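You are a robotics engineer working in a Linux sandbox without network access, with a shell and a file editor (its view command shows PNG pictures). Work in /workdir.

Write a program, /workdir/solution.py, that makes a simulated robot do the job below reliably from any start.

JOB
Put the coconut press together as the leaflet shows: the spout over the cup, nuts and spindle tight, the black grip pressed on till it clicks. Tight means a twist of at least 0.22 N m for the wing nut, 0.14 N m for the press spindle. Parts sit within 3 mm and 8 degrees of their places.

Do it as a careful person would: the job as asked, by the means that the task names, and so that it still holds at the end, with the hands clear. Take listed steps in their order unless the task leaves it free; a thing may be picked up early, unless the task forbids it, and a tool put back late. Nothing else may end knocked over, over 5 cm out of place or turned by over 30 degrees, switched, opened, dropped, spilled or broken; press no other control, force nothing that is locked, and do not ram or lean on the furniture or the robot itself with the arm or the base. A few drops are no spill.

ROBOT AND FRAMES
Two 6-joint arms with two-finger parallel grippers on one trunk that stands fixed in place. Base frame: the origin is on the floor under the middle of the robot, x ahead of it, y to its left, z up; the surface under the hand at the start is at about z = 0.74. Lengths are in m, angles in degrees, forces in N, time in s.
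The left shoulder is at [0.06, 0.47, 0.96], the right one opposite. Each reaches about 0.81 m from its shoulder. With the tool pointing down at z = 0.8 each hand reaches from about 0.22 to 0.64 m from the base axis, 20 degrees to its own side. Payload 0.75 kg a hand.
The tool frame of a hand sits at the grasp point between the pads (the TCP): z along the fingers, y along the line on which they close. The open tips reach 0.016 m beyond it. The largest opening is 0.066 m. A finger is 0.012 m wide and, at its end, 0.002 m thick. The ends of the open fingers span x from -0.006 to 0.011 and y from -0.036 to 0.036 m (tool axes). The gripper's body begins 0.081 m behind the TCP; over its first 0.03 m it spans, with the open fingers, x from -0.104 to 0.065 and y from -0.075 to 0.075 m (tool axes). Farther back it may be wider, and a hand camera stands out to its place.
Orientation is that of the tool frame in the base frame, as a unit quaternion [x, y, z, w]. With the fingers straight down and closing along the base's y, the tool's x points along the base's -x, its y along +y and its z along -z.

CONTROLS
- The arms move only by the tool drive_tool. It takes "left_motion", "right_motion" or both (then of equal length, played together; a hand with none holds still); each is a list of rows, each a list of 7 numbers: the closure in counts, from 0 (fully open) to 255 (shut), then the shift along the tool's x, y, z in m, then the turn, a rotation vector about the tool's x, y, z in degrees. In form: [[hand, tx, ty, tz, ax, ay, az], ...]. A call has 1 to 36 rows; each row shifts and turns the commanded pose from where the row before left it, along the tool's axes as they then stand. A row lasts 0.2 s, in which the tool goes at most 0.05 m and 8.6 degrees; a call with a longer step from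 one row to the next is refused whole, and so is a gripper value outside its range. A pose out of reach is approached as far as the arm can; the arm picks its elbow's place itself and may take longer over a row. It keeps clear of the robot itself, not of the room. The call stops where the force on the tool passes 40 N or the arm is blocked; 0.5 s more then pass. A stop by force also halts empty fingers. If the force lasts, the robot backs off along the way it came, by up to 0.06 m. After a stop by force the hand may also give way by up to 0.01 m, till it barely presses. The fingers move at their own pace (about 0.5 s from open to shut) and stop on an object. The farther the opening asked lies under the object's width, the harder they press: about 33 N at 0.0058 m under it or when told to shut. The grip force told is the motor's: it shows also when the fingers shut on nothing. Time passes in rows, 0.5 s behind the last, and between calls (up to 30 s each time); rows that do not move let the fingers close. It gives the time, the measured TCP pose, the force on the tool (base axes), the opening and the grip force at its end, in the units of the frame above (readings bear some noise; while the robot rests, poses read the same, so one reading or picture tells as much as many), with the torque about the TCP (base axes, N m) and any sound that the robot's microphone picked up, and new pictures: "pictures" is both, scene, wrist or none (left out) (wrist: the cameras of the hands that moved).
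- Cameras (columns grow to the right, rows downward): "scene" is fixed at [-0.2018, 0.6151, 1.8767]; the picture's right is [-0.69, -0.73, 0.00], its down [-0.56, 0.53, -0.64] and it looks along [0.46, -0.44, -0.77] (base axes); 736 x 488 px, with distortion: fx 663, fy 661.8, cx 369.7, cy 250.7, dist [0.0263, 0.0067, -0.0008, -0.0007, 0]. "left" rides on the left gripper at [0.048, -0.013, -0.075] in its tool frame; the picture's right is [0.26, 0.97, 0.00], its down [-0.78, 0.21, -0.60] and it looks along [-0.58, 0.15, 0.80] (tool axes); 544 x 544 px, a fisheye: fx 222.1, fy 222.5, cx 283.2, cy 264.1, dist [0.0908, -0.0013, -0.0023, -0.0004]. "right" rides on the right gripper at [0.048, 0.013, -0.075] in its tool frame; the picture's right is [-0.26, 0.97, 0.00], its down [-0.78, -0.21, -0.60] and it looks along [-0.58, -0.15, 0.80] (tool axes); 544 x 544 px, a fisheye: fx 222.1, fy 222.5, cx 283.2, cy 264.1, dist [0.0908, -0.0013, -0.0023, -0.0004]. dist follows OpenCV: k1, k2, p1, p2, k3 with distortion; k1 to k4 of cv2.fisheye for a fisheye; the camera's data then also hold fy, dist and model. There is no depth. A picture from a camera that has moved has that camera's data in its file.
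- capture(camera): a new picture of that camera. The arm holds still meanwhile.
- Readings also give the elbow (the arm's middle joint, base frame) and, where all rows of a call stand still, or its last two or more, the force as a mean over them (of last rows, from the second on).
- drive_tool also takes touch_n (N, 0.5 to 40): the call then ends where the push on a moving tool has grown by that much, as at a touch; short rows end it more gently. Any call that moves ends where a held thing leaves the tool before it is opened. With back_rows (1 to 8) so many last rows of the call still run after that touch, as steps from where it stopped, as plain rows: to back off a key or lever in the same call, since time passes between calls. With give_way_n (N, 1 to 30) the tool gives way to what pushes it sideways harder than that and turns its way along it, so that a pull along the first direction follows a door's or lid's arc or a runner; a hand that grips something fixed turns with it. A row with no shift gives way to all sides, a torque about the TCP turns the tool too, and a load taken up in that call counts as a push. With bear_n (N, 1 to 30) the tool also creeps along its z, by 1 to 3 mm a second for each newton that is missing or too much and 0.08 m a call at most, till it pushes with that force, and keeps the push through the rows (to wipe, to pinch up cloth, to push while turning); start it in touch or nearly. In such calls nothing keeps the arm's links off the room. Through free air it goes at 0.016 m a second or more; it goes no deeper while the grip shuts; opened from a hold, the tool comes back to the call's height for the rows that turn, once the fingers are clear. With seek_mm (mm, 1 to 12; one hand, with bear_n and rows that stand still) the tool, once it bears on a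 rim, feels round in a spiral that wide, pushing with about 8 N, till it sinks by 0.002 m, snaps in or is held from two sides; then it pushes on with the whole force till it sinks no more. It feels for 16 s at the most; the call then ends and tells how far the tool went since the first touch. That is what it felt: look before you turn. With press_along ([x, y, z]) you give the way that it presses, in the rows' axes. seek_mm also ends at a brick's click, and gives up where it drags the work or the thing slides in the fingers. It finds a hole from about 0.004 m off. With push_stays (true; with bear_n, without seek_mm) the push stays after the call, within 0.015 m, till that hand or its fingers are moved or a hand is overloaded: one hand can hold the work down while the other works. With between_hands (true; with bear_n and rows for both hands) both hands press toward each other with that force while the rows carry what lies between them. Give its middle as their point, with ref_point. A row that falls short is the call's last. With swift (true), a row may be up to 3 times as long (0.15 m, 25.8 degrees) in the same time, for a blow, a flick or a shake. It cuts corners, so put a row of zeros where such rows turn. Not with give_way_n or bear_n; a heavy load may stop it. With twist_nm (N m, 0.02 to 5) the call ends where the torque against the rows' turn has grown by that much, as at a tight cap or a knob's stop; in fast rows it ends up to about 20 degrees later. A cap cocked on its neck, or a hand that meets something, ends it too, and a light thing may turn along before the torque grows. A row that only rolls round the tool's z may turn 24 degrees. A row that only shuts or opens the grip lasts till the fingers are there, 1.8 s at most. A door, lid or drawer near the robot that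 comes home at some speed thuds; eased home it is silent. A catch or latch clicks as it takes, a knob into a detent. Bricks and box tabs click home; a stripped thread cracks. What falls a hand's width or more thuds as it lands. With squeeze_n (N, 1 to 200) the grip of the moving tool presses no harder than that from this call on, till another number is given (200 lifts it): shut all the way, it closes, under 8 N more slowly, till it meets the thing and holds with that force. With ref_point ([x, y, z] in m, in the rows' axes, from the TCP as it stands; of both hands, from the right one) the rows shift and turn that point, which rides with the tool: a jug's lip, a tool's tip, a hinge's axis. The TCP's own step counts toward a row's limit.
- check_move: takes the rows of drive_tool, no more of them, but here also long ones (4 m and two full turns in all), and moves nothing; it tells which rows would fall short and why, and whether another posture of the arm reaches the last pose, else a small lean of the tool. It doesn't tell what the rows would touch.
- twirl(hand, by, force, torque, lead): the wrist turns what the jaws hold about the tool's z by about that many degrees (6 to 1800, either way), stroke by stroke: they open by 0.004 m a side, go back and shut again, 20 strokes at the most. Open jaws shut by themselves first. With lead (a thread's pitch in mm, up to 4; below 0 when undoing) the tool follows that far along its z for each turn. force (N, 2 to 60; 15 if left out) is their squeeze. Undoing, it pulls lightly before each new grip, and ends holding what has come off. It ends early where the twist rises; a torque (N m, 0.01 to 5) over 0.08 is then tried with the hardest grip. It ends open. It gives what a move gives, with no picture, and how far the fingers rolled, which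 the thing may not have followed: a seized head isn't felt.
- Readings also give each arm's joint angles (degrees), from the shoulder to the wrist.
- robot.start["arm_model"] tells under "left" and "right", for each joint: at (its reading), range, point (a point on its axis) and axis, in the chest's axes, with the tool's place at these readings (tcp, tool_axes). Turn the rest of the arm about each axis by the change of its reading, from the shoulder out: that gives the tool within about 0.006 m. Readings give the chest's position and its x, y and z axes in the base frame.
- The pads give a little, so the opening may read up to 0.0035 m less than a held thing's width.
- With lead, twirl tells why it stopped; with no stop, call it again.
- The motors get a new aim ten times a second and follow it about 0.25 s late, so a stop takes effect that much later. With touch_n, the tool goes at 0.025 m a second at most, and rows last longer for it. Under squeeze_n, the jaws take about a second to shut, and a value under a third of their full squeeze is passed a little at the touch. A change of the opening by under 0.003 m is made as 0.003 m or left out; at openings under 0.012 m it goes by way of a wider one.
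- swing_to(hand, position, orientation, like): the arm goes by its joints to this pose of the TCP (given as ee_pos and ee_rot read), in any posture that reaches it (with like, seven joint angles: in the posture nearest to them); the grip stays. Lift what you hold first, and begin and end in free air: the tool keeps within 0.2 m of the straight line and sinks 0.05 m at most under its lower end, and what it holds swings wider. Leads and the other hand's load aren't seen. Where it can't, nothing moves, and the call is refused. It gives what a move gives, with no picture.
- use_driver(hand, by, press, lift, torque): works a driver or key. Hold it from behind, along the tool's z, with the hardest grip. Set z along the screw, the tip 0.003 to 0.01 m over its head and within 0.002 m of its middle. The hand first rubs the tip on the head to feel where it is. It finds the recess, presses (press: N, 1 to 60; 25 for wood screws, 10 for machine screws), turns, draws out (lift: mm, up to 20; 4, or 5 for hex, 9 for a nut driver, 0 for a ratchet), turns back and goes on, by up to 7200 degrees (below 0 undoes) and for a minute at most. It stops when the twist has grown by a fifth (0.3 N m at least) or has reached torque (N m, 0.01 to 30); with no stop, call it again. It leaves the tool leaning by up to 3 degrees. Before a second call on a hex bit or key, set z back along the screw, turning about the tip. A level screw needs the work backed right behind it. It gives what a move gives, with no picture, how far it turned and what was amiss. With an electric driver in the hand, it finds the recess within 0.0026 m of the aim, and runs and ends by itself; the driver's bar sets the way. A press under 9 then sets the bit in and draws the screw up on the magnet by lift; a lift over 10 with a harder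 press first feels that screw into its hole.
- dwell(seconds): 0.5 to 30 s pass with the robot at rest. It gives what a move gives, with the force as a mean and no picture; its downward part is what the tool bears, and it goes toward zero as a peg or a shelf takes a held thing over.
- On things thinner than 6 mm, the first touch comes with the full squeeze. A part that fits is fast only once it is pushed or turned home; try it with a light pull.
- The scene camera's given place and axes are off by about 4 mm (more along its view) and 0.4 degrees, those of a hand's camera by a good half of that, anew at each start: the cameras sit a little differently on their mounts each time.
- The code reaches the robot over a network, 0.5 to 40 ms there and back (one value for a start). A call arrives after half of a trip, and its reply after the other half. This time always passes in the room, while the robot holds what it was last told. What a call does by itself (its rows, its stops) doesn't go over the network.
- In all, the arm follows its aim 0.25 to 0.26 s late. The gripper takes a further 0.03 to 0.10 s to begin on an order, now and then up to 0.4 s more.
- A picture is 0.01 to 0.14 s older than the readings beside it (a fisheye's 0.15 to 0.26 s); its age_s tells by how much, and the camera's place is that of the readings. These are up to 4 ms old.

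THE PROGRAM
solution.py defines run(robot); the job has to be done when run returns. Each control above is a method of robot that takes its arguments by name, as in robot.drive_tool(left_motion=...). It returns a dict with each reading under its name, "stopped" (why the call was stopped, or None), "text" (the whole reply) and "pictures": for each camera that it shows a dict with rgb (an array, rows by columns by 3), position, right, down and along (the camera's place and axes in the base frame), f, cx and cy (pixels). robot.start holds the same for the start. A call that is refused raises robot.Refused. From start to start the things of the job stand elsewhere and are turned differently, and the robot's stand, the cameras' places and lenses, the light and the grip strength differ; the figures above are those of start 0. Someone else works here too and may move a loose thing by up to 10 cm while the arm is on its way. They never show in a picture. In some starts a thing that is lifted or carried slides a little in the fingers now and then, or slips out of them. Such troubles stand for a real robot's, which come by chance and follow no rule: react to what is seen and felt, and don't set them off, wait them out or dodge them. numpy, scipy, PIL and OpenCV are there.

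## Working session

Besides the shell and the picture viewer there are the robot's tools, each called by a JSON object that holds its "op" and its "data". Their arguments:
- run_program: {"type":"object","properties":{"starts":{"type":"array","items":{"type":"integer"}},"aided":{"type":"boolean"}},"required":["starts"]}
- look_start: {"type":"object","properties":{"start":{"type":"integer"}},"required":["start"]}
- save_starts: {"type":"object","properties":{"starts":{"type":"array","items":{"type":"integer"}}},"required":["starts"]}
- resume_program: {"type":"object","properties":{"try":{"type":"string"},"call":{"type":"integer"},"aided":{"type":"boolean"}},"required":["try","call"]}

Start 0 reads:
time: 0.0
left_ee_pos: [0.347, 0.0618, 0.9687]
left_ee_rot: [0.003, 1.0, 0.007, -0.004]
left_ft_force: [0.7, 0.2, 0.4]
left_wrist_torque: [0.01, 0.0, -0.02]
left_finger_gap: 0.0659
left_finger_force: 0.0
left_joint angles: [54.9, 30.4, 0.0, 63.5, 0.0, 87.1, 54.6]
left_elbow: [0.1769, 0.3041, 1.1889]
right_ee_pos: [0.3661, -0.2, 1.011]
right_ee_rot: [-0.002, 1.0, -0.005, -0.005]
right_ft_force: [0.2, 0.5, -0.1]
right_wrist_torque: [0.01, -0.02, -0.03]
right_finger_gap: 0.0659
right_finger_force: 0.0
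right_joint angles: [41.4, 10.4, 0.0, 86.0, 0.0, 84.5, 41.2]
right_elbow: [0.145, -0.395, 1.244]
chest position: [0.0002, 0.0001, 0.96]
chest axes: [[1.0, 0.0, 0.0], [0.0, 1.0, 0.0], [0.0, 0.0, 1.0]]
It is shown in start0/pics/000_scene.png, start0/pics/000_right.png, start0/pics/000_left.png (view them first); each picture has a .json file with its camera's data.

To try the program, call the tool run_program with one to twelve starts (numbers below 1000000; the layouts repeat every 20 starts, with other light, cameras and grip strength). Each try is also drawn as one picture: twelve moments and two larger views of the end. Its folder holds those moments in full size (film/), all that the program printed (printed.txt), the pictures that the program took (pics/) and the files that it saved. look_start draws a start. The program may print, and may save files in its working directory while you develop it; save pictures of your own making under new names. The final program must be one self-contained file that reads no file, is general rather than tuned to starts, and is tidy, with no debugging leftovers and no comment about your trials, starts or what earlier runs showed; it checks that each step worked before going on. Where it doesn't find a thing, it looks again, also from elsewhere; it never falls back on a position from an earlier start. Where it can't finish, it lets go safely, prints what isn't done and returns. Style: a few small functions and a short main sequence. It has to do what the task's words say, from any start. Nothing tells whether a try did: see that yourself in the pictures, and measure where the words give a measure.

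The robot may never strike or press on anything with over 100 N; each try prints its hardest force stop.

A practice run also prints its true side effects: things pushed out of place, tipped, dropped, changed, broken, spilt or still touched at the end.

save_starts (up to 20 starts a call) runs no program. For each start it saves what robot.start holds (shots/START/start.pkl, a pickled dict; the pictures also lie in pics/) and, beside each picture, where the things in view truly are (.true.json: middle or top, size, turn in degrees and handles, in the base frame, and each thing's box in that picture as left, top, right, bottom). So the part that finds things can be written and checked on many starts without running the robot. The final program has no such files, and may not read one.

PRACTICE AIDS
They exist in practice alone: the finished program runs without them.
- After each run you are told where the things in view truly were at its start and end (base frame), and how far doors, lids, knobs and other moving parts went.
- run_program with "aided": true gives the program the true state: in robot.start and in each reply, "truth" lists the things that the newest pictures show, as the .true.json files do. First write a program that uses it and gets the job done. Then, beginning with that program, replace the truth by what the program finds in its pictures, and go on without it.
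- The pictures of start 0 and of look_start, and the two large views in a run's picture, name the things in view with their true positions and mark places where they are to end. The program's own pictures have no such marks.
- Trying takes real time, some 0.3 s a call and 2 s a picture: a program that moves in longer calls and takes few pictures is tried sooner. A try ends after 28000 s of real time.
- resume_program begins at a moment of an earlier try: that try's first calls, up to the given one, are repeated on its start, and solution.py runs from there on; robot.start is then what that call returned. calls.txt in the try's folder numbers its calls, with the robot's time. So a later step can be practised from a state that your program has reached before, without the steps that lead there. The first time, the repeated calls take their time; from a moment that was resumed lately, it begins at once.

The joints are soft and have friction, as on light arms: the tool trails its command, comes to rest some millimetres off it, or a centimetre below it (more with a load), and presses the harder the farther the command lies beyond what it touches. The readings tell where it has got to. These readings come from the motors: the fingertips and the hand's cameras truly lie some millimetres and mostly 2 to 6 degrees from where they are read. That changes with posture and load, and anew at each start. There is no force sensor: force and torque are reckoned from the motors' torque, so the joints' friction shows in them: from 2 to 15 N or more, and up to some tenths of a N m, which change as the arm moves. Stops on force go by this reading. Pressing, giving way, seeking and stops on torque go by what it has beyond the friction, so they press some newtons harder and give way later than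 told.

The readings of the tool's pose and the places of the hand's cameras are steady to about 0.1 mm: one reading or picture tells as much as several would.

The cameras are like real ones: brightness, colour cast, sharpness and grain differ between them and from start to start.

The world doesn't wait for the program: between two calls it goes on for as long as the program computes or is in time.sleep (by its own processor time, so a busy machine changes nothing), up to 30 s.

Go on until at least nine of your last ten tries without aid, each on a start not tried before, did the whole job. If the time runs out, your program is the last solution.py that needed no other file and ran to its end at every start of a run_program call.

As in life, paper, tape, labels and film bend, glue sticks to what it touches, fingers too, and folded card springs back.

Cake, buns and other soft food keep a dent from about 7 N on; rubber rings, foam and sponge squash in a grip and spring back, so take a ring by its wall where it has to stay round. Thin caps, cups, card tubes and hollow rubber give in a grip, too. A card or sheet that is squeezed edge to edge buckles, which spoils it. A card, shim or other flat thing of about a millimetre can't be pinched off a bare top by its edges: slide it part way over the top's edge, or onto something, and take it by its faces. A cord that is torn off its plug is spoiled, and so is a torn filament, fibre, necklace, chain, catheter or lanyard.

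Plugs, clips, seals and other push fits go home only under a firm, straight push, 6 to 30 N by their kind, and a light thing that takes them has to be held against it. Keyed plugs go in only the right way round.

```bash
cd /workdir; ls -laR . | head -50; for f in start0/pics/*.json; do echo $f; cat $f; echo; done; nproc; free -g; python3 -c "import cv2, scipy, numpy; print(cv2.__version__, scipy.__version__, numpy.__version__)"; pip list 2>/dev/null
```

```text
.:
total 16
drwxr-xr-x  4 agent agent 4096 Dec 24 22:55 .
drwxr-xr-x 22 root  root  4096 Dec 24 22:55 ..
drwxr-xr-x  2 agent agent 4096 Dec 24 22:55 pics
drwxr-xr-x  3 agent agent 4096 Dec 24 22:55 start0

./pics:
total 8
drwxr-xr-x 2 agent agent 4096 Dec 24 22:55 .
drwxr-xr-x 4 agent agent 4096 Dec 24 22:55 ..

./start0:
total 12
drwxr-xr-x 3 agent agent 4096 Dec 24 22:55 .
drwxr-xr-x 4 agent agent 4096 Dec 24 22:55 ..
drwxr-xr-x 2 agent agent 4096 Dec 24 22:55 pics

./start0/pics:
total 1396
drwxr-xr-x 2 agent agent   4096 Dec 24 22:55 .
drwxr-xr-x 3 agent agent   4096 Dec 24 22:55 ..
-rw-r--r-- 1 agent agent    275 Jan  1  1970 000_left.json
-rw-r--r-- 1 agent agent 409559 Jan  1  1970 000_left.png
-rw-r--r-- 1 agent agent    278 Jan  1  1970 000_right.json
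-rw-r--r-- 1 agent agent 455236 Jan  1  1970 000_right.png
-rw-r--r-- 1 agent agent    279 Jan  1  1970 000_scene.json
-rw-r--r-- 1 agent agent 538127 Jan  1  1970 000_scene.png
start0/pics/000_left.json
{"position": [0.3003, 0.0485, 1.0444], "right": [-0.2511, 0.9678, 0.0172], "down": [0.7818, 0.1923, 0.5931], "along": [0.5707, 0.1624, -0.805], "f": 222.1, "cx": 283.2, "cy": 264.1, "fy": 222.5, "dist": [0.0908, -0.0013, -0.0023, -0.0004], "model": "fisheye", "age_s": 0.185}
start0/pics/000_right.json
{"position": [0.3186, -0.1858, 1.0864], "right": [0.2536, 0.9672, -0.0114], "down": [0.7823, -0.1981, 0.5905], "along": [0.5689, -0.1586, -0.807], "f": 222.1, "cx": 283.2, "cy": 264.1, "fy": 222.5, "dist": [0.0908, -0.0013, -0.0023, -0.0004], "model": "fisheye", "age_s": 0.177}
start0/pics/000_scene.json
{"position": [-0.2018, 0.6151, 1.8767], "right": [-0.6879, -0.7258, 0.0], "down": [-0.5593, 0.5301, -0.6373], "along": [0.4625, -0.4384, -0.7706], "f": 663.0, "cx": 369.7, "cy": 250.7, "fy": 661.8, "dist": [0.0263, 0.0067, -0.0008, -0.0007, 0], "model": "radial", "age_s": 0.093}
2
               total        used        free      shared  buff/cache   available
Mem:               3           0           3           0           0           3
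Swap:              0           0           0
4.12.0 1.16.1 2.3.5
```

View /workdir/start0/pics/000_scene.png

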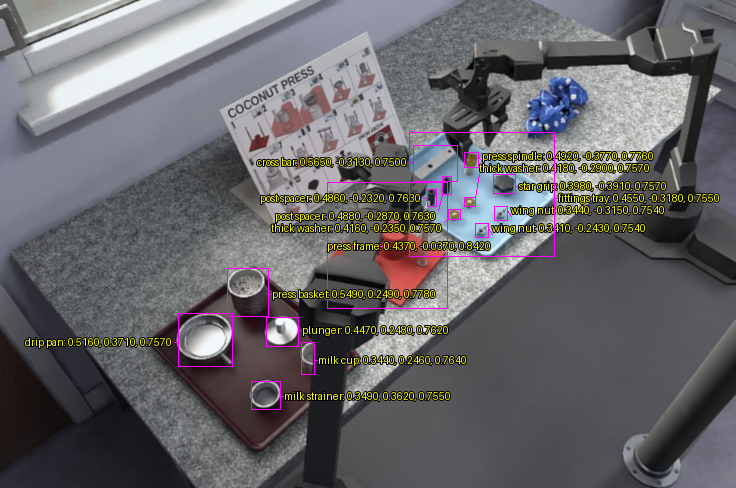

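View /workdir/start0/pics/000_right.png

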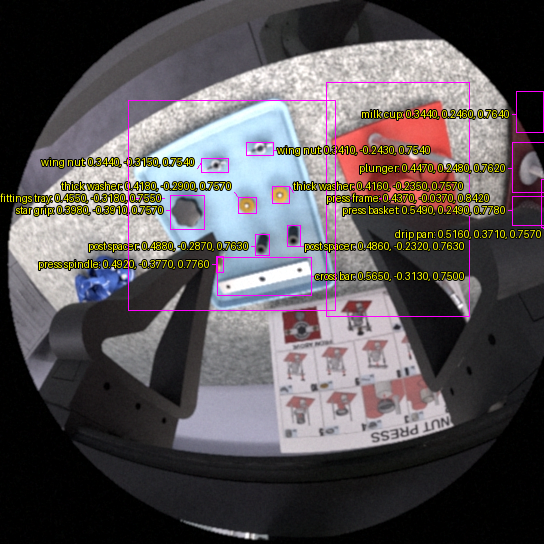

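View /workdir/start0/pics/000_left.png

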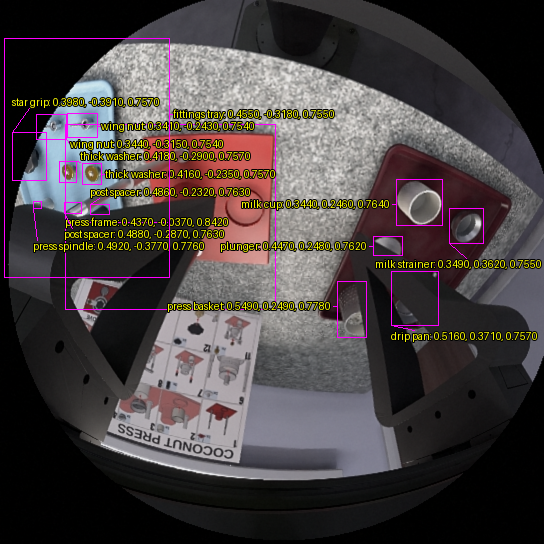

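{"op": "save_starts", "data": {"starts": [0,1,2,3,4,5,6,7,8,9,10,11,12,13,14,15,16,17,18,19]}}

```text
shots/0: start.pkl, pics/000_scene.true.json, pics/000_right.true.json, pics/000_left.true.json
shots/1: start.pkl, pics/000_scene.true.json, pics/000_right.true.json, pics/000_left.true.json
shots/2: start.pkl, pics/000_scene.true.json, pics/000_right.true.json, pics/000_left.true.json
shots/3: start.pkl, pics/000_scene.true.json, pics/000_right.true.json, pics/000_left.true.json
shots/4: start.pkl, pics/000_scene.true.json, pics/000_right.true.json, pics/000_left.true.json
shots/5: start.pkl, pics/000_scene.true.json, pics/000_right.true.json, pics/000_left.true.json
shots/6: start.pkl, pics/000_scene.true.json, pics/000_right.true.json, pics/000_left.true.json
shots/7: start.pkl, pics/000_scene.true.json, pics/000_right.true.json, pics/000_left.true.json
shots/8: start.pkl, pics/000_scene.true.json, pics/000_right.true.json, pics/000_left.true.json
shots/9: start.pkl, pics/000_scene.true.json, pics/000_right.true.json, pics/000_left.true.json
shots/10: start.pkl, pics/000_scene.true.json, pics/000_right.true.json, pics/000_left.true.json
shots/11: start.pkl, pics/000_scene.true.json, pics/000_right.true.json, pics/000_left.true.json
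shots/12: start.pkl, pics/000_scene.true.json, pics/000_right.true.json, pics/000_left.true.json
shots/13: start.pkl, pics/000_scene.true.json, pics/000_right.true.json, pics/000_left.true.json
shots/14: start.pkl, pics/000_scene.true.json, pics/000_right.true.json, pics/000_left.true.json
shots/15: start.pkl, pics/000_scene.true.json, pics/000_right.true.json, pics/000_left.true.json
shots/16: start.pkl, pics/000_scene.true.json, pics/000_right.true.json, pics/000_left.true.json
shots/17: start.pkl, pics/000_scene.true.json, pics/000_right.true.json, pics/000_left.true.json
shots/18: start.pkl, pics/000_scene.true.json, pics/000_right.true.json, pics/000_left.true.json
shots/19: start.pkl, pics/000_scene.true.json, pics/000_right.true.json, pics/000_left.true.json
```

```bash
cd /workdir; ls -R shots/0; cat shots/0/pics/000_scene.true.json; echo; python3 -c "
import pickle
s=pickle.load(open('shots/0/start.pkl','rb'))
for k,v in s.items():
    if k=='pictures':
        for c,p in v.items(): print(c,{a:(b.shape if hasattr(b,'shape') and a=='rgb' else b) for a,b in p.items()})
    else: print(k,repr(v))
"
```

```text
shots/0:
pics
start.pkl

shots/0/pics:
000_left.json
000_left.png
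000_left.true.json
000_right.json
000_right.png
000_right.true.json
000_scene.json
000_scene.png
000_scene.true.json
{"time_s": 0.0, "things": [{"name": "press frame", "centre": [0.437, -0.037, 0.842], "size": [0.2, 0.18, 0.204], "yaw": -169.0, "tilt": 0, "foot_top_z": [0.74, 0.944], "box": [327, 182, 447, 308]}, {"name": "milk cup", "centre": [0.344, 0.246, 0.764], "size": [0.049, 0.049, 0.042], "yaw": -87.0, "tilt": 0, "foot_top_z": [0.743, 0.785], "box": [301, 342, 314, 374]}, {"name": "milk strainer", "centre": [0.349, 0.362, 0.755], "size": [0.054, 0.054, 0.024], "yaw": -87.0, "tilt": 0, "foot_top_z": [0.743, 0.767], "box": [251, 381, 280, 409]}, {"name": "drip pan", "centre": [0.516, 0.371, 0.757], "size": [0.105, 0.131, 0.028], "yaw": -87.0, "tilt": 0, "foot_top_z": [0.743, 0.771], "box": [178, 313, 232, 366]}, {"name": "press basket", "centre": [0.549, 0.249, 0.778], "size": [0.073, 0.073, 0.07], "yaw": -87.0, "tilt": 0, "foot_top_z": [0.743, 0.813], "box": [227, 268, 268, 316]}, {"name": "plunger", "centre": [0.447, 0.248, 0.762], "size": [0.064, 0.064, 0.038], "yaw": -87.0, "tilt": 0, "foot_top_z": [0.743, 0.781], "box": [266, 317, 298, 346]}, {"name": "post spacer", "centre": [0.486, -0.232, 0.763], "size": [0.02, 0.02, 0.04], "yaw": -87.0, "tilt": 0, "foot_top_z": [0.743, 0.783], "box": [427, 189, 436, 206]}, {"name": "post spacer", "centre": [0.488, -0.287, 0.763], "size": [0.02, 0.02, 0.04], "yaw": -87.0, "tilt": 0, "foot_top_z": [0.743, 0.783], "box": [442, 176, 451, 194]}, {"name": "cross bar", "centre": [0.565, -0.313, 0.75], "size": [0.188, 0.03, 0.014], "yaw": -87.0, "tilt": 0, "foot_top_z": [0.743, 0.757], "box": [413, 145, 457, 181]}, {"name": "thick washer", "centre": [0.416, -0.235, 0.757], "size": [0.027, 0.027, 0.004], "yaw": -87.0, "tilt": 0, "foot_top_z":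 [0.755, 0.759], "box": [448, 209, 460, 219]}, {"name": "thick washer", "centre": [0.418, -0.29, 0.757], "size": [0.027, 0.027, 0.004], "yaw": -87.0, "tilt": 0, "foot_top_z": [0.755, 0.759], "box": [464, 197, 475, 206]}, {"name": "wing nut", "centre": [0.341, -0.243, 0.754], "size": [0.04, 0.018, 0.022], "yaw": -87.0, "tilt": 0, "foot_top_z": [0.743, 0.765], "box": [475, 223, 488, 237]}, {"name": "wing nut", "centre": [0.344, -0.315, 0.754], "size": [0.04, 0.018, 0.022], "yaw": -87.0, "tilt": 0, "foot_top_z": [0.743, 0.765], "box": [494, 206, 507, 220]}, {"name": "press spindle", "centre": [0.492, -0.377, 0.776], "size": [0.03, 0.03, 0.06], "yaw": -87.0, "tilt": 0, "foot_top_z": [0.746, 0.806], "box": [464, 152, 478, 167]}, {"name": "star grip", "centre": [0.398, -0.391, 0.757], "size": [0.05, 0.05, 0.029], "yaw": -87.0, "tilt": 0, "foot_top_z": [0.743, 0.772], "box": [493, 174, 515, 193]}, {"name": "fittings tray", "centre": [0.455, -0.318, 0.755], "size": [0.27, 0.34, 0.031], "yaw": -87.0, "tilt": 0, "foot_top_z": [0.74, 0.771], "box": [409, 132, 554, 256]}]}
stopped None
text 'time: 0.0\nleft_ee_pos: [0.347, 0.0618, 0.9687]\nleft_ee_rot: [0.003, 1.0, 0.007, -0.004]\nleft_ft_force: [0.7, 0.2, 0.4]\nleft_wrist_torque: [0.01, 0.0, -0.02]\nleft_finger_gap: 0.0659\nleft_finger_force: 0.0\nleft_joint angles: [54.9, 30.4, 0.0, 63.5, 0.0, 87.1, 54.6]\nleft_elbow: [0.1769, 0.3041, 1.1889]\nright_ee_pos: [0.3661, -0.2, 1.011]\nright_ee_rot: [-0.002, 1.0, -0.005, -0.005]\nright_ft_force: [0.2, 0.5, -0.1]\nright_wrist_torque: [0.01, -0.02, -0.03]\nright_finger_gap: 0.0659\nright_finger_force: 0.0\nright_joint angles: [41.4, 10.4, 0.0, 86.0, 0.0, 84.5, 41.2]\nright_elbow: [0.145, -0.395, 1.244]\nchest position: [0.0002, 0.0001, 0.96]\nchest axes: [[1.0, 0.0, 0.0], [0.0, 1.0, 0.0],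 [0.0, 0.0, 1.0]]'
time 0.0
left_ee_pos [0.347, 0.0618, 0.9687]
left_ee_rot [0.003, 1.0, 0.007, -0.004]
left_ft_force [0.7, 0.2, 0.4]
left_wrist_torque [0.01, 0.0, -0.02]
left_finger_gap 0.0659
left_finger_force 0.0
left_joint angles [54.9, 30.4, 0.0, 63.5, 0.0, 87.1, 54.6]
left_elbow [0.1769, 0.3041, 1.1889]
right_ee_pos [0.3661, -0.2, 1.011]
right_ee_rot [-0.002, 1.0, -0.005, -0.005]
right_ft_force [0.2, 0.5, -0.1]
right_wrist_torque [0.01, -0.02, -0.03]
right_finger_gap 0.0659
right_finger_force 0.0
right_joint angles [41.4, 10.4, 0.0, 86.0, 0.0, 84.5, 41.2]
right_elbow [0.145, -0.395, 1.244]
chest position [0.0002, 0.0001, 0.96]
chest axes [[1.0, 0.0, 0.0], [0.0, 1.0, 0.0], [0.0, 0.0, 1.0]]
scene {'position': array([-0.2018,  0.6151,  1.8767]), 'right': array([-0.6879, -0.7258,  0.    ]), 'down': array([-0.5593,  0.5301, -0.6373]), 'along': array([ 0.4625, -0.4384, -0.7706]), 'f': 663.0, 'cx': 369.7, 'cy': 250.7, 'fy': 661.8, 'dist': array([ 0.0263,  0.0067, -0.0008, -0.0007,  0.    ]), 'model': 'radial', 'age_s': 0.093, 'rgb': (488, 736, 3)}
right {'position': array([ 0.3186, -0.1858,  1.0864]), 'right': array([ 0.2536,  0.9672, -0.0114]), 'down': array([ 0.7823, -0.1981,  0.5905]), 'along': array([ 0.5689, -0.1586, -0.807 ]), 'f': 222.1, 'cx': 283.2, 'cy': 264.1, 'fy': 222.5, 'dist': array([ 0.0908, -0.0013, -0.0023, -0.0004]), 'model': 'fisheye', 'age_s': 0.177, 'rgb': (544, 544, 3)}
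left {'position': array([0.3003, 0.0485, 1.0444]), 'right': array([-0.2511,  0.9678,  0.0172]), 'down': array([0.7818, 0.1923, 0.5931]), 'along': array([ 0.5707,  0.1624, -0.805 ]), 'f': 222.1, 'cx': 283.2, 'cy': 264.1, 'fy': 222.5, 'dist': array([ 0.0908, -0.0013, -0.0023, -0.0004]), 'model': 'fisheye', 'age_s': 0.185, 'rgb': (544, 544, 3)}
arm_model {'left': {'at': [54.9, 30.41, 0.0, 63.48, -0.01, 87.13, 54.59], 'range': [[-175.0, 175.0], [-104.0, 70.0], [0.0, 0.0], [2.0, 178.0], [-175.0, 175.0], [-105.0, 126.0], [-175.0, 175.0]], 'point': [[0.06, 0.47, -0.048], [0.06, 0.47, 0.0], [0.06, 0.47, 0.0], [0.1769, 0.3037, 0.2286], [0.2916, 0.1405, 0.215], [0.349, 0.0589, 0.2082], [0.3479, 0.0604, 0.1035]], 'axis': [[0.0, 0.0, -1.0], [0.8181, 0.5751, 0.0], [0.0, 0.0, 0.0], [0.8181, 0.5751, 0.0], [-0.5737, 0.8162, 0.0679], [0.8181, 0.5751, 0.0002], [0.0101, -0.0148, 0.9998]], 'slides': [False, False, False, False, False, False, False], 'tcp': [0.347, 0.0618, 0.0085], 'tool_axes': [[-0.9999, 0.0045, 0.0094], [0.0046, 0.9999, 0.0147], [-0.0093, 0.0148, -0.9998]]}, 'right': {'at': [41.41, 10.43, 0.0, 85.98, 0.02, 84.46, 41.19], 'range': [[-175.0, 175.0], [-104.0, 70.0], [0.0, 0.0], [2.0, 178.0], [-175.0, 175.0], [-105.0, 126.0], [-175.0, 175.0]], 'point': [[0.06, -0.47, -0.0481], [0.06, -0.47, 0.0], [0.06, -0.47, 0.0], [0.1447, -0.3953, 0.2843], [0.2937, -0.2639, 0.2619], [0.3683, -0.1982, 0.2507], [0.3671, -0.1992, 0.146]], 'axis': [[0.0, 0.0, 1.0], [-0.6614, 0.75, 0.0], [0.0, 0.0, 0.0], [-0.6614, 0.75, 0.0], [0.7453, 0.6573, -0.1117], [-0.6614, 0.7501, 0.0004], [-0.0116, -0.0098, -0.9999]], 'slides': [False, False, False, False, False, False, False], 'tcp': [0.366, -0.2001, 0.051], 'tool_axes': [[-0.9999, -0.0028, 0.0109], [-0.0029, 0.9999, -0.0097], [-0.0109, -0.0098, -0.9999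]]}}
```

```bash
cd /workdir; mkdir -p tmp; python3 -c "
import pickle, numpy as np, cv2
from PIL import Image
ims=[]
for i in range(20):
    s=pickle.load(open(f'shots/{i}/start.pkl','rb'))
    im=s['pictures']['scene']['rgb']
    print(i,im.shape,s['pictures']['scene']['position'],s['pictures']['scene']['f'],s['pictures']['left']['rgb'].shape,s['pictures']['left']['f'],s['left_ee_pos'],s['right_ee_pos'],s['chest position'])
    ims.append(cv2.resize(im,(736,488)))
for k in range(0,20,4):
    Image.fromarray(np.vstack([np.hstack(ims[k:k+2]),np.hstack(ims[k+2:k+4])])).save(f'tmp/sc{k}.png')
"
python3 -c "
import json
for i in range(20):
    t=json.load(open(f'shots/{i}/pics/000_scene.true.json'))['things']
    print(i)
    for x in t: print('   ',x['name'],x['centre'],x['size'],x['yaw'],x['foot_top_z'])
" | head -120
```

```text
0 (488, 736, 3) [-0.2018  0.6151  1.8767] 663.0 (544, 544, 3) 222.1 [0.347, 0.0618, 0.9687] [0.3661, -0.2, 1.011] [0.0002, 0.0001, 0.96]
1 (488, 736, 3) [-0.1194  0.63    1.8881] 663.0 (544, 544, 3) 222.1 [0.3519, 0.0114, 0.999] [0.4107, -0.4044, 1.0753] [-0.0002, 0.0002, 0.96]
2 (488, 736, 3) [0.1807 0.7347 1.3788] 550.1 (544, 544, 3) 222.1 [0.3445, 0.0734, 1.0192] [0.4239, -0.3147, 1.0423] [-0.0001, -0.0001, 0.9602]
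3 (488, 736, 3) [ 0.2353 -0.7322  1.3838] 541.2 (544, 544, 3) 222.1 [0.3342, 0.113, 1.0503] [0.3052, -0.1768, 1.0621] [0.0, -0.0, 0.9599]
4 (488, 736, 3) [ 0.2259 -0.4579  1.6849] 483.7 (544, 544, 3) 222.1 [0.3365, 0.1046, 1.0362] [0.3564, -0.2176, 1.0655] [0.0001, -0.0, 0.9599]
5 (488, 736, 3) [0.2275 0.3899 1.6739] 494.4 (544, 544, 3) 222.1 [0.3507, 0.0207, 0.9893] [0.3059, -0.3707, 1.0626] [-0.0, -0.0, 0.9601]
6 (488, 736, 3) [ 0.1822 -0.8249  1.3797] 596.6 (544, 544, 3) 222.1 [0.346, 0.0659, 0.9692] [0.3589, -0.26, 1.0966] [0.0001, -0.0001, 0.9601]
7 (488, 736, 3) [-0.1396  0.7135  1.7834] 663.0 (544, 544, 3) 222.1 [0.3513, 0.0111, 0.9675] [0.3241, -0.2642, 1.0707] [-0.0, -0.0, 0.9601]
8 (488, 736, 3) [-0.1433  0.7908  1.6436] 663.0 (544, 544, 3) 222.1 [0.3486, 0.0509, 1.0059] [0.4358, -0.4151, 1.0195] [0.0, -0.0002, 0.96]
9 (488, 736, 3) [ 0.1542 -0.6862  1.4078] 544.9 (544, 544, 3) 222.1 [0.2743, 0.0899, 1.0703] [0.2639, -0.1169, 1.0708] [-0.0001, 0.0001, 0.96]
10 (488, 736, 3) [-0.4277 -0.978   1.9928] 663.0 (544, 544, 3) 222.1 [0.3329, 0.1173, 1.0358] [0.3046, -0.179, 1.0764] [0.0002, 0.0001, 0.9598]
11 (488, 736, 3) [-0.0875 -0.873   1.7719] 663.0 (544, 544, 3) 222.1 [0.2851, 0.0427, 1.0479] [0.3402, -0.2428, 1.0738] [0.0001, -0.0001, 0.96]
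12 (488, 736, 3) [ 0.0034 -1.2092  2.0986] 663.0 (544, 544, 3) 222.1 [0.3472, 0.0592, 0.9691] [0.3486, -0.3233, 0.9999] [0.0, 0.0, 0.96]
13 (488, 736, 3) [ 0.2208 -0.5865  1.6944] 461.3 (544, 544, 3) 222.1 [0.3519, -0.0007, 0.9889] [0.43, -0.3493, 1.0227] [0.0, -0.0, 0.9601]
14 (488, 736, 3) [-0.2473 -1.0097  2.0668] 663.0 (544, 544, 3) 222.1 [0.2842, 0.049, 1.0409] [0.3785, -0.2689, 1.0155] [0.0, 0.0, 0.96]
15 (488, 736, 3) [ 0.072  -0.7616  1.4379] 658.2 (544, 544, 3) 222.1 [0.3489, 0.0426, 0.9684] [0.3457, -0.2347, 1.0473] [0.0, 0.0001, 0.9601]
16 (488, 736, 3) [0.158  0.8134 1.3713] 573.4 (544, 544, 3) 222.1 [0.3419, 0.0854, 0.9937] [0.3215, -0.1447, 1.0618] [-0.0001, -0.0, 0.9601]
17 (488, 736, 3) [-0.5402 -1.4806  2.1872] 663.0 (544, 544, 3) 222.1 [0.3359, 0.1078, 1.0205] [0.3678, -0.1971, 1.0255] [0.0001, 0.0, 0.9599]
18 (488, 736, 3) [-0.2198 -1.2268  1.9706] 663.0 (544, 544, 3) 222.1 [0.3442, 0.0749, 0.9691] [0.3681, -0.2745, 1.0022] [0.0002, -0.0, 0.9599]
19 (488, 736, 3) [0.2627 0.6758 1.4331] 540.7 (544, 544, 3) 222.1 [0.2865, 0.0331, 1.0466] [0.3386, -0.2446, 1.0599] [0.0, 0.0, 0.9602]
0
    press frame [0.437, -0.037, 0.842] [0.2, 0.18, 0.204] -169.0 [0.74, 0.944]
    milk cup [0.344, 0.246, 0.764] [0.049, 0.049, 0.042] -87.0 [0.743, 0.785]
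    milk strainer [0.349, 0.362, 0.755] [0.054, 0.054, 0.024] -87.0 [0.743, 0.767]
    drip pan [0.516, 0.371, 0.757] [0.105, 0.131, 0.028] -87.0 [0.743, 0.771]
    press basket [0.549, 0.249, 0.778] [0.073, 0.073, 0.07] -87.0 [0.743, 0.813]
    plunger [0.447, 0.248, 0.762] [0.064, 0.064, 0.038] -87.0 [0.743, 0.781]
    post spacer [0.486, -0.232, 0.763] [0.02, 0.02, 0.04] -87.0 [0.743, 0.783]
    post spacer [0.488, -0.287, 0.763] [0.02, 0.02, 0.04] -87.0 [0.743, 0.783]
    cross bar [0.565, -0.313, 0.75] [0.188, 0.03, 0.014] -87.0 [0.743, 0.757]
    thick washer [0.416, -0.235, 0.757] [0.027, 0.027, 0.004] -87.0 [0.755, 0.759]
    thick washer [0.418, -0.29, 0.757] [0.027, 0.027, 0.004] -87.0 [0.755, 0.759]
    wing nut [0.341, -0.243, 0.754] [0.04, 0.018, 0.022] -87.0 [0.743, 0.765]
    wing nut [0.344, -0.315, 0.754] [0.04, 0.018, 0.022] -87.0 [0.743, 0.765]
    press spindle [0.492, -0.377, 0.776] [0.03, 0.03, 0.06] -87.0 [0.746, 0.806]
    star grip [0.398, -0.391, 0.757] [0.05, 0.05, 0.029] -87.0 [0.743, 0.772]
    fittings tray [0.455, -0.318, 0.755] [0.27, 0.34, 0.031] -87.0 [0.74, 0.771]
1
    press frame [0.381, -0.081, 0.842] [0.2, 0.18, 0.204] 153.0 [0.74, 0.944]
    milk cup [0.316, 0.187, 0.764] [0.049, 0.049, 0.042] -91.0 [0.743, 0.785]
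    milk strainer [0.329, 0.301, 0.755] [0.054, 0.054, 0.024] -91.0 [0.743, 0.767]
    drip pan [0.496, 0.299, 0.757] [0.105, 0.131, 0.028] -91.0 [0.743, 0.771]
    press basket [0.521, 0.175, 0.778] [0.073, 0.073, 0.07] -91.0 [0.743, 0.813]
    plunger [0.419, 0.181, 0.762] [0.064, 0.064, 0.038] -91.0 [0.743, 0.781]
    post spacer [0.445, -0.295, 0.763] [0.02, 0.02, 0.04] -90.0 [0.743, 0.783]
    post spacer [0.445, -0.35, 0.763] [0.02, 0.02, 0.04] -90.0 [0.743, 0.783]
    cross bar [0.52, -0.38, 0.75] [0.188, 0.03, 0.014] -90.0 [0.743, 0.757]
    thick washer [0.375, -0.295, 0.757] [0.027, 0.027, 0.004] -90.0 [0.755, 0.759]
    thick washer [0.375, -0.35, 0.757] [0.027, 0.027, 0.004] -90.0 [0.755, 0.759]
    wing nut [0.3, -0.3, 0.754] [0.04, 0.018, 0.022] -90.0 [0.743, 0.765]
    wing nut [0.3, -0.372, 0.754] [0.04, 0.018, 0.022] -90.0 [0.743, 0.765]
    press spindle [0.445, -0.44, 0.776] [0.03, 0.03, 0.06] -90.0 [0.746, 0.806]
    star grip [0.35, -0.45, 0.757] [0.05, 0.05, 0.029] -90.0 [0.743, 0.772]
    fittings tray [0.41, -0.38, 0.755] [0.27, 0.34, 0.031] -90.0 [0.74, 0.771]
2
    press frame [0.495, -0.08, 0.842] [0.2, 0.18, 0.204] -21.0 [0.74, 0.944]
    milk cup [0.352, 0.203, 0.764] [0.049, 0.049, 0.042] -89.0 [0.743, 0.785]
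    milk strainer [0.361, 0.318, 0.755] [0.054, 0.054, 0.024] -89.0 [0.743, 0.767]
    drip pan [0.528, 0.321, 0.757] [0.105, 0.131, 0.028] -89.0 [0.743, 0.771]
    press basket [0.557, 0.198, 0.778] [0.073, 0.073, 0.07] -89.0 [0.743, 0.813]
    plunger [0.455, 0.201, 0.762] [0.064, 0.064, 0.038] -89.0 [0.743, 0.781]
    post spacer [0.489, -0.272, 0.763] [0.02, 0.02, 0.04] -89.0 [0.743, 0.783]
    post spacer [0.49, -0.327, 0.763] [0.02, 0.02, 0.04] -89.0 [0.743, 0.783]
    cross bar [0.565, -0.356, 0.75] [0.188, 0.03, 0.014] -89.0 [0.743, 0.757]
    thick washer [0.419, -0.273, 0.757] [0.027, 0.027, 0.004] -89.0 [0.755, 0.759]
    thick washer [0.42, -0.328, 0.757] [0.027, 0.027, 0.004] -89.0 [0.755, 0.759]
    wing nut [0.344, -0.28, 0.754] [0.04, 0.018, 0.022] -89.0 [0.743, 0.765]
    wing nut [0.345, -0.352, 0.754] [0.04, 0.018, 0.022] -89.0 [0.743, 0.765]
    press spindle [0.492, -0.417, 0.776] [0.03, 0.03, 0.06] -89.0 [0.746, 0.806]
    star grip [0.397, -0.429, 0.757] [0.05, 0.05, 0.029] -89.0 [0.743, 0.772]
    fittings tray [0.455, -0.358, 0.755] [0.27, 0.34, 0.031] -89.0 [0.74, 0.771]
3
    press frame [0.46, 0.016, 0.842] [0.2, 0.18, 0.204] -172.0 [0.74, 0.944]
    milk cup [0.343, 0.263, 0.764] [0.049, 0.049, 0.042] -95.0 [0.743, 0.785]
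    milk strainer [0.364, 0.376, 0.755] [0.054, 0.054, 0.024] -95.0 [0.743, 0.767]
    drip pan [0.531, 0.362, 0.757] [0.105, 0.131, 0.028] -95.0 [0.743, 0.771]
    press basket [0.547, 0.236, 0.778] [0.073, 0.073, 0.07] -95.0 [0.743, 0.813]
    plunger [0.446, 0.25, 0.762] [0.064, 0.064, 0.038] -95.0 [0.743, 0.781]
    post spacer [0.501, -0.178, 0.763] [0.02, 0.02, 0.04] -89.0 [0.743, 0.783]
    post spacer [0.502, -0.233, 0.763] [0.02, 0.02, 0.04] -89.0 [0.743, 0.783]
    cross bar [0.577, -0.262, 0.75] [0.188, 0.03, 0.014] -89.0 [0.743, 0.757]
    thick washer [0.431, -0.179, 0.757] [0.027, 0.027, 0.004] -89.0 [0.755, 0.759]
    thick washer [0.432, -0.234, 0.757] [0.027, 0.027, 0.004] -89.0 [0.755, 0.759]
    wing nut [0.356, -0.186, 0.754] [0.04, 0.018, 0.022] -89.0 [0.743, 0.765]
    wing nut [0.357, -0.257, 0.754] [0.04, 0.018, 0.022] -89.0 [0.743, 0.765]
    press spindle [0.503, -0.323, 0.776] [0.03, 0.03, 0.06] -89.0 [0.746, 0.806]
    star grip [0.408, -0.335, 0.757] [0.05, 0.05, 0.029] -89.0 [0.743, 0.772]
    fittings tray [0.467, -0.264, 0.755] [0.27, 0.34, 0.031] -89.0 [0.74, 0.771]
4
    press frame [0.506, -0.003, 0.842] [0.2, 0.18, 0.204] -165.0 [0.74, 0.944]
    milk cup [0.335, 0.28, 0.764] [0.049, 0.049, 0.042] -94.0 [0.743, 0.785]
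    milk strainer [0.353, 0.394, 0.755] [0.054, 0.054, 0.024] -94.0 [0.743, 0.767]
    drip pan [0.52, 0.384, 0.757] [0.105, 0.131, 0.028] -94.0 [0.743, 0.771]
    press basket [0.539, 0.258, 0.778] [0.073, 0.073, 0.07] -94.0 [0.743, 0.813]
    plunger [0.437, 0.27, 0.762] [0.064, 0.064, 0.038] -94.0 [0.743, 0.781]
    post spacer [0.507, -0.187, 0.763] [0.02, 0.02, 0.04] -89.0 [0.743, 0.783]
    post spacer [0.508, -0.242, 0.763] [0.02, 0.02, 0.04] -89.0 [0.743, 0.783]
    cross bar [0.584, -0.27, 0.75] [0.188, 0.03, 0.014] -89.0 [0.743, 0.757]
    thick washer [0.437, -0.188, 0.757] [0.027, 0.027, 0.004] -89.0 [0.755, 0.759]
    thick washer [0.438, -0.243, 0.757] [0.027, 0.027, 0.004] -89.0 [0.755, 0.759]
    wing nut [0.362, -0.195, 0.754] [0.04, 0.018, 0.022] -89.0 [0.743, 0.765]
    wing nut [0.364, -0.267, 0.754] [0.04, 0.018, 0.022] -89.0 [0.743, 0.765]
    press spindle [0.51, -0.332, 0.776] [0.03, 0.03, 0.06] -89.0 [0.746, 0.806]
    star grip [0.415, -0.344, 0.757] [0.05, 0.05, 0.029] -89.0 [0.743, 0.772]
    fittings tray [0.474, -0.273, 0.755] [0.27, 0.34, 0.031] -89.0 [0.74, 0.771]
5
    press frame [0.512, -0.136, 0.842] [0.2, 0.18, 0.204] 60.0 [0.74, 0.944]
    milk cup [0.319, 0.122, 0.764] [0.049, 0.049, 0.042] -90.0 [0.743, 0.785]
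    milk strainer [0.33, 0.237, 0.755] [0.054, 0.054, 0.024] -90.0 [0.743, 0.767]
    drip pan [0.497, 0.237, 0.757] [0.105, 0.131, 0.028] -90.0 [0.743, 0.771]
    press basket [0.524, 0.113, 0.778] [0.073, 0.073, 0.07] -90.0 [0.743, 0.813]
    plunger [0.422, 0.118, 0.762] [0.064, 0.064, 0.038] -90.0 [0.743, 0.781]
    post spacer [0.492, -0.362, 0.763] [0.02, 0.02, 0.04] -84.0 [0.743, 0.783]
    post spacer [0.497, -0.417, 0.763] [0.02, 0.02, 0.04] -84.0 [0.743, 0.783]
    cross bar [0.575, -0.44, 0.75] [0.188, 0.03, 0.014] -84.0 [0.743, 0.757]
    thick washer [0.422, -0.369, 0.757] [0.027, 0.027, 0.004] -84.0 [0.755, 0.759]
    thick washer [0.427, -0.424, 0.757] [0.027, 0.027, 0.004] -84.0 [0.755, 0.759]
    wing nut [0.348, -0.382, 0.754] [0.04, 0.018, 0.022] -84.0 [0.743, 0.765]
    wing nut [0.355, -0.453, 0.754] [0.04, 0.018, 0.022] -84.0 [0.743, 0.765]
    press spindle [0.506, -0.507, 0.776] [0.03, 0.03, 0.06] -84.0 [0.746, 0.806]
    star grip [0.412, -0.526, 0.757] [0.05, 0.05, 0.029] -84.0 [0.743, 0.772]
    basket tray [0.425, 0.186, 0.748] [0.27, 0.34, 0.017] -90.0 [0.74, 0.757]
6
    press frame [0.441, -0.081, 0.842] [0.2, 0.18, 0.204] 140.0 [0.74, 0.944]
    milk cup [0.357, 0.148, 0.764] [0.049, 0.049, 0.042] -84.0 [0.743, 0.785]
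    milk strainer [0.355, 0.264, 0.755] [0.054, 0.054, 0.024] -84.0 [0.743, 0.767]
    drip pan [0.521, 0.284, 0.757] [0.105, 0.131, 0.028] -84.0 [0.743, 0.771]
    press basket [0.562, 0.164, 0.778] [0.073, 0.073, 0.07] -84.0 [0.743, 0.813]
    plunger [0.46, 0.157, 0.762] [0.064, 0.064, 0.038] -84.0 [0.743, 0.781]
    post spacer [0.487, -0.285, 0.763] [0.02, 0.02, 0.04] -89.0 [0.743, 0.783]
    post spacer [0.489, -0.34, 0.763] [0.02, 0.02, 0.04] -89.0 [0.743, 0.783]
    cross bar [0.564, -0.368, 0.75] [0.188, 0.03, 0.014] -89.0 [0.743, 0.757]
    thick washer [0.417, -0.286, 0.757] [0.027, 0.027, 0.004] -89.0 [0.755, 0.759]
    thick washer [0.419, -0.341, 0.757] [0.027, 0.027, 0.004] -89.0 [0.755, 0.759]
    wing nut [0.343, -0.293, 0.754] [0.04, 0.018, 0.022] -89.0 [0.743, 0.765]
    wing nut [0.344, -0.365, 0.754] [0.04, 0.018, 0.022] -89.0 [0.743, 0.765]
    press spindle [0.49, -0.43, 0.776] [0.03, 0.03, 0.06] -89.0 [0.746, 0.806]
    star grip [0.396, -0.442, 0.757] [0.05, 0.05, 0.029] -89.0 [0.743, 0.772]
    basket tray [0.455, 0.224, 0.748] [0.27, 0.34, 0.017] -84.0 [0.74, 0.757]
7Traceback (most recent call last):
  File "<string>", line 6, in <module>
    for x in t: print('   ',x['name'],x['centre'],x['size'],x['yaw'],x['foot_top_z'])
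                ~~~~~^^^^^^^^^^^^^^^^^^^^^^^^^^^^^^^^^^^^^^^^^^^^^^^^^^^^^^^^^^^^^^^^
BrokenPipeError: [Errno 32] Broken pipe
```

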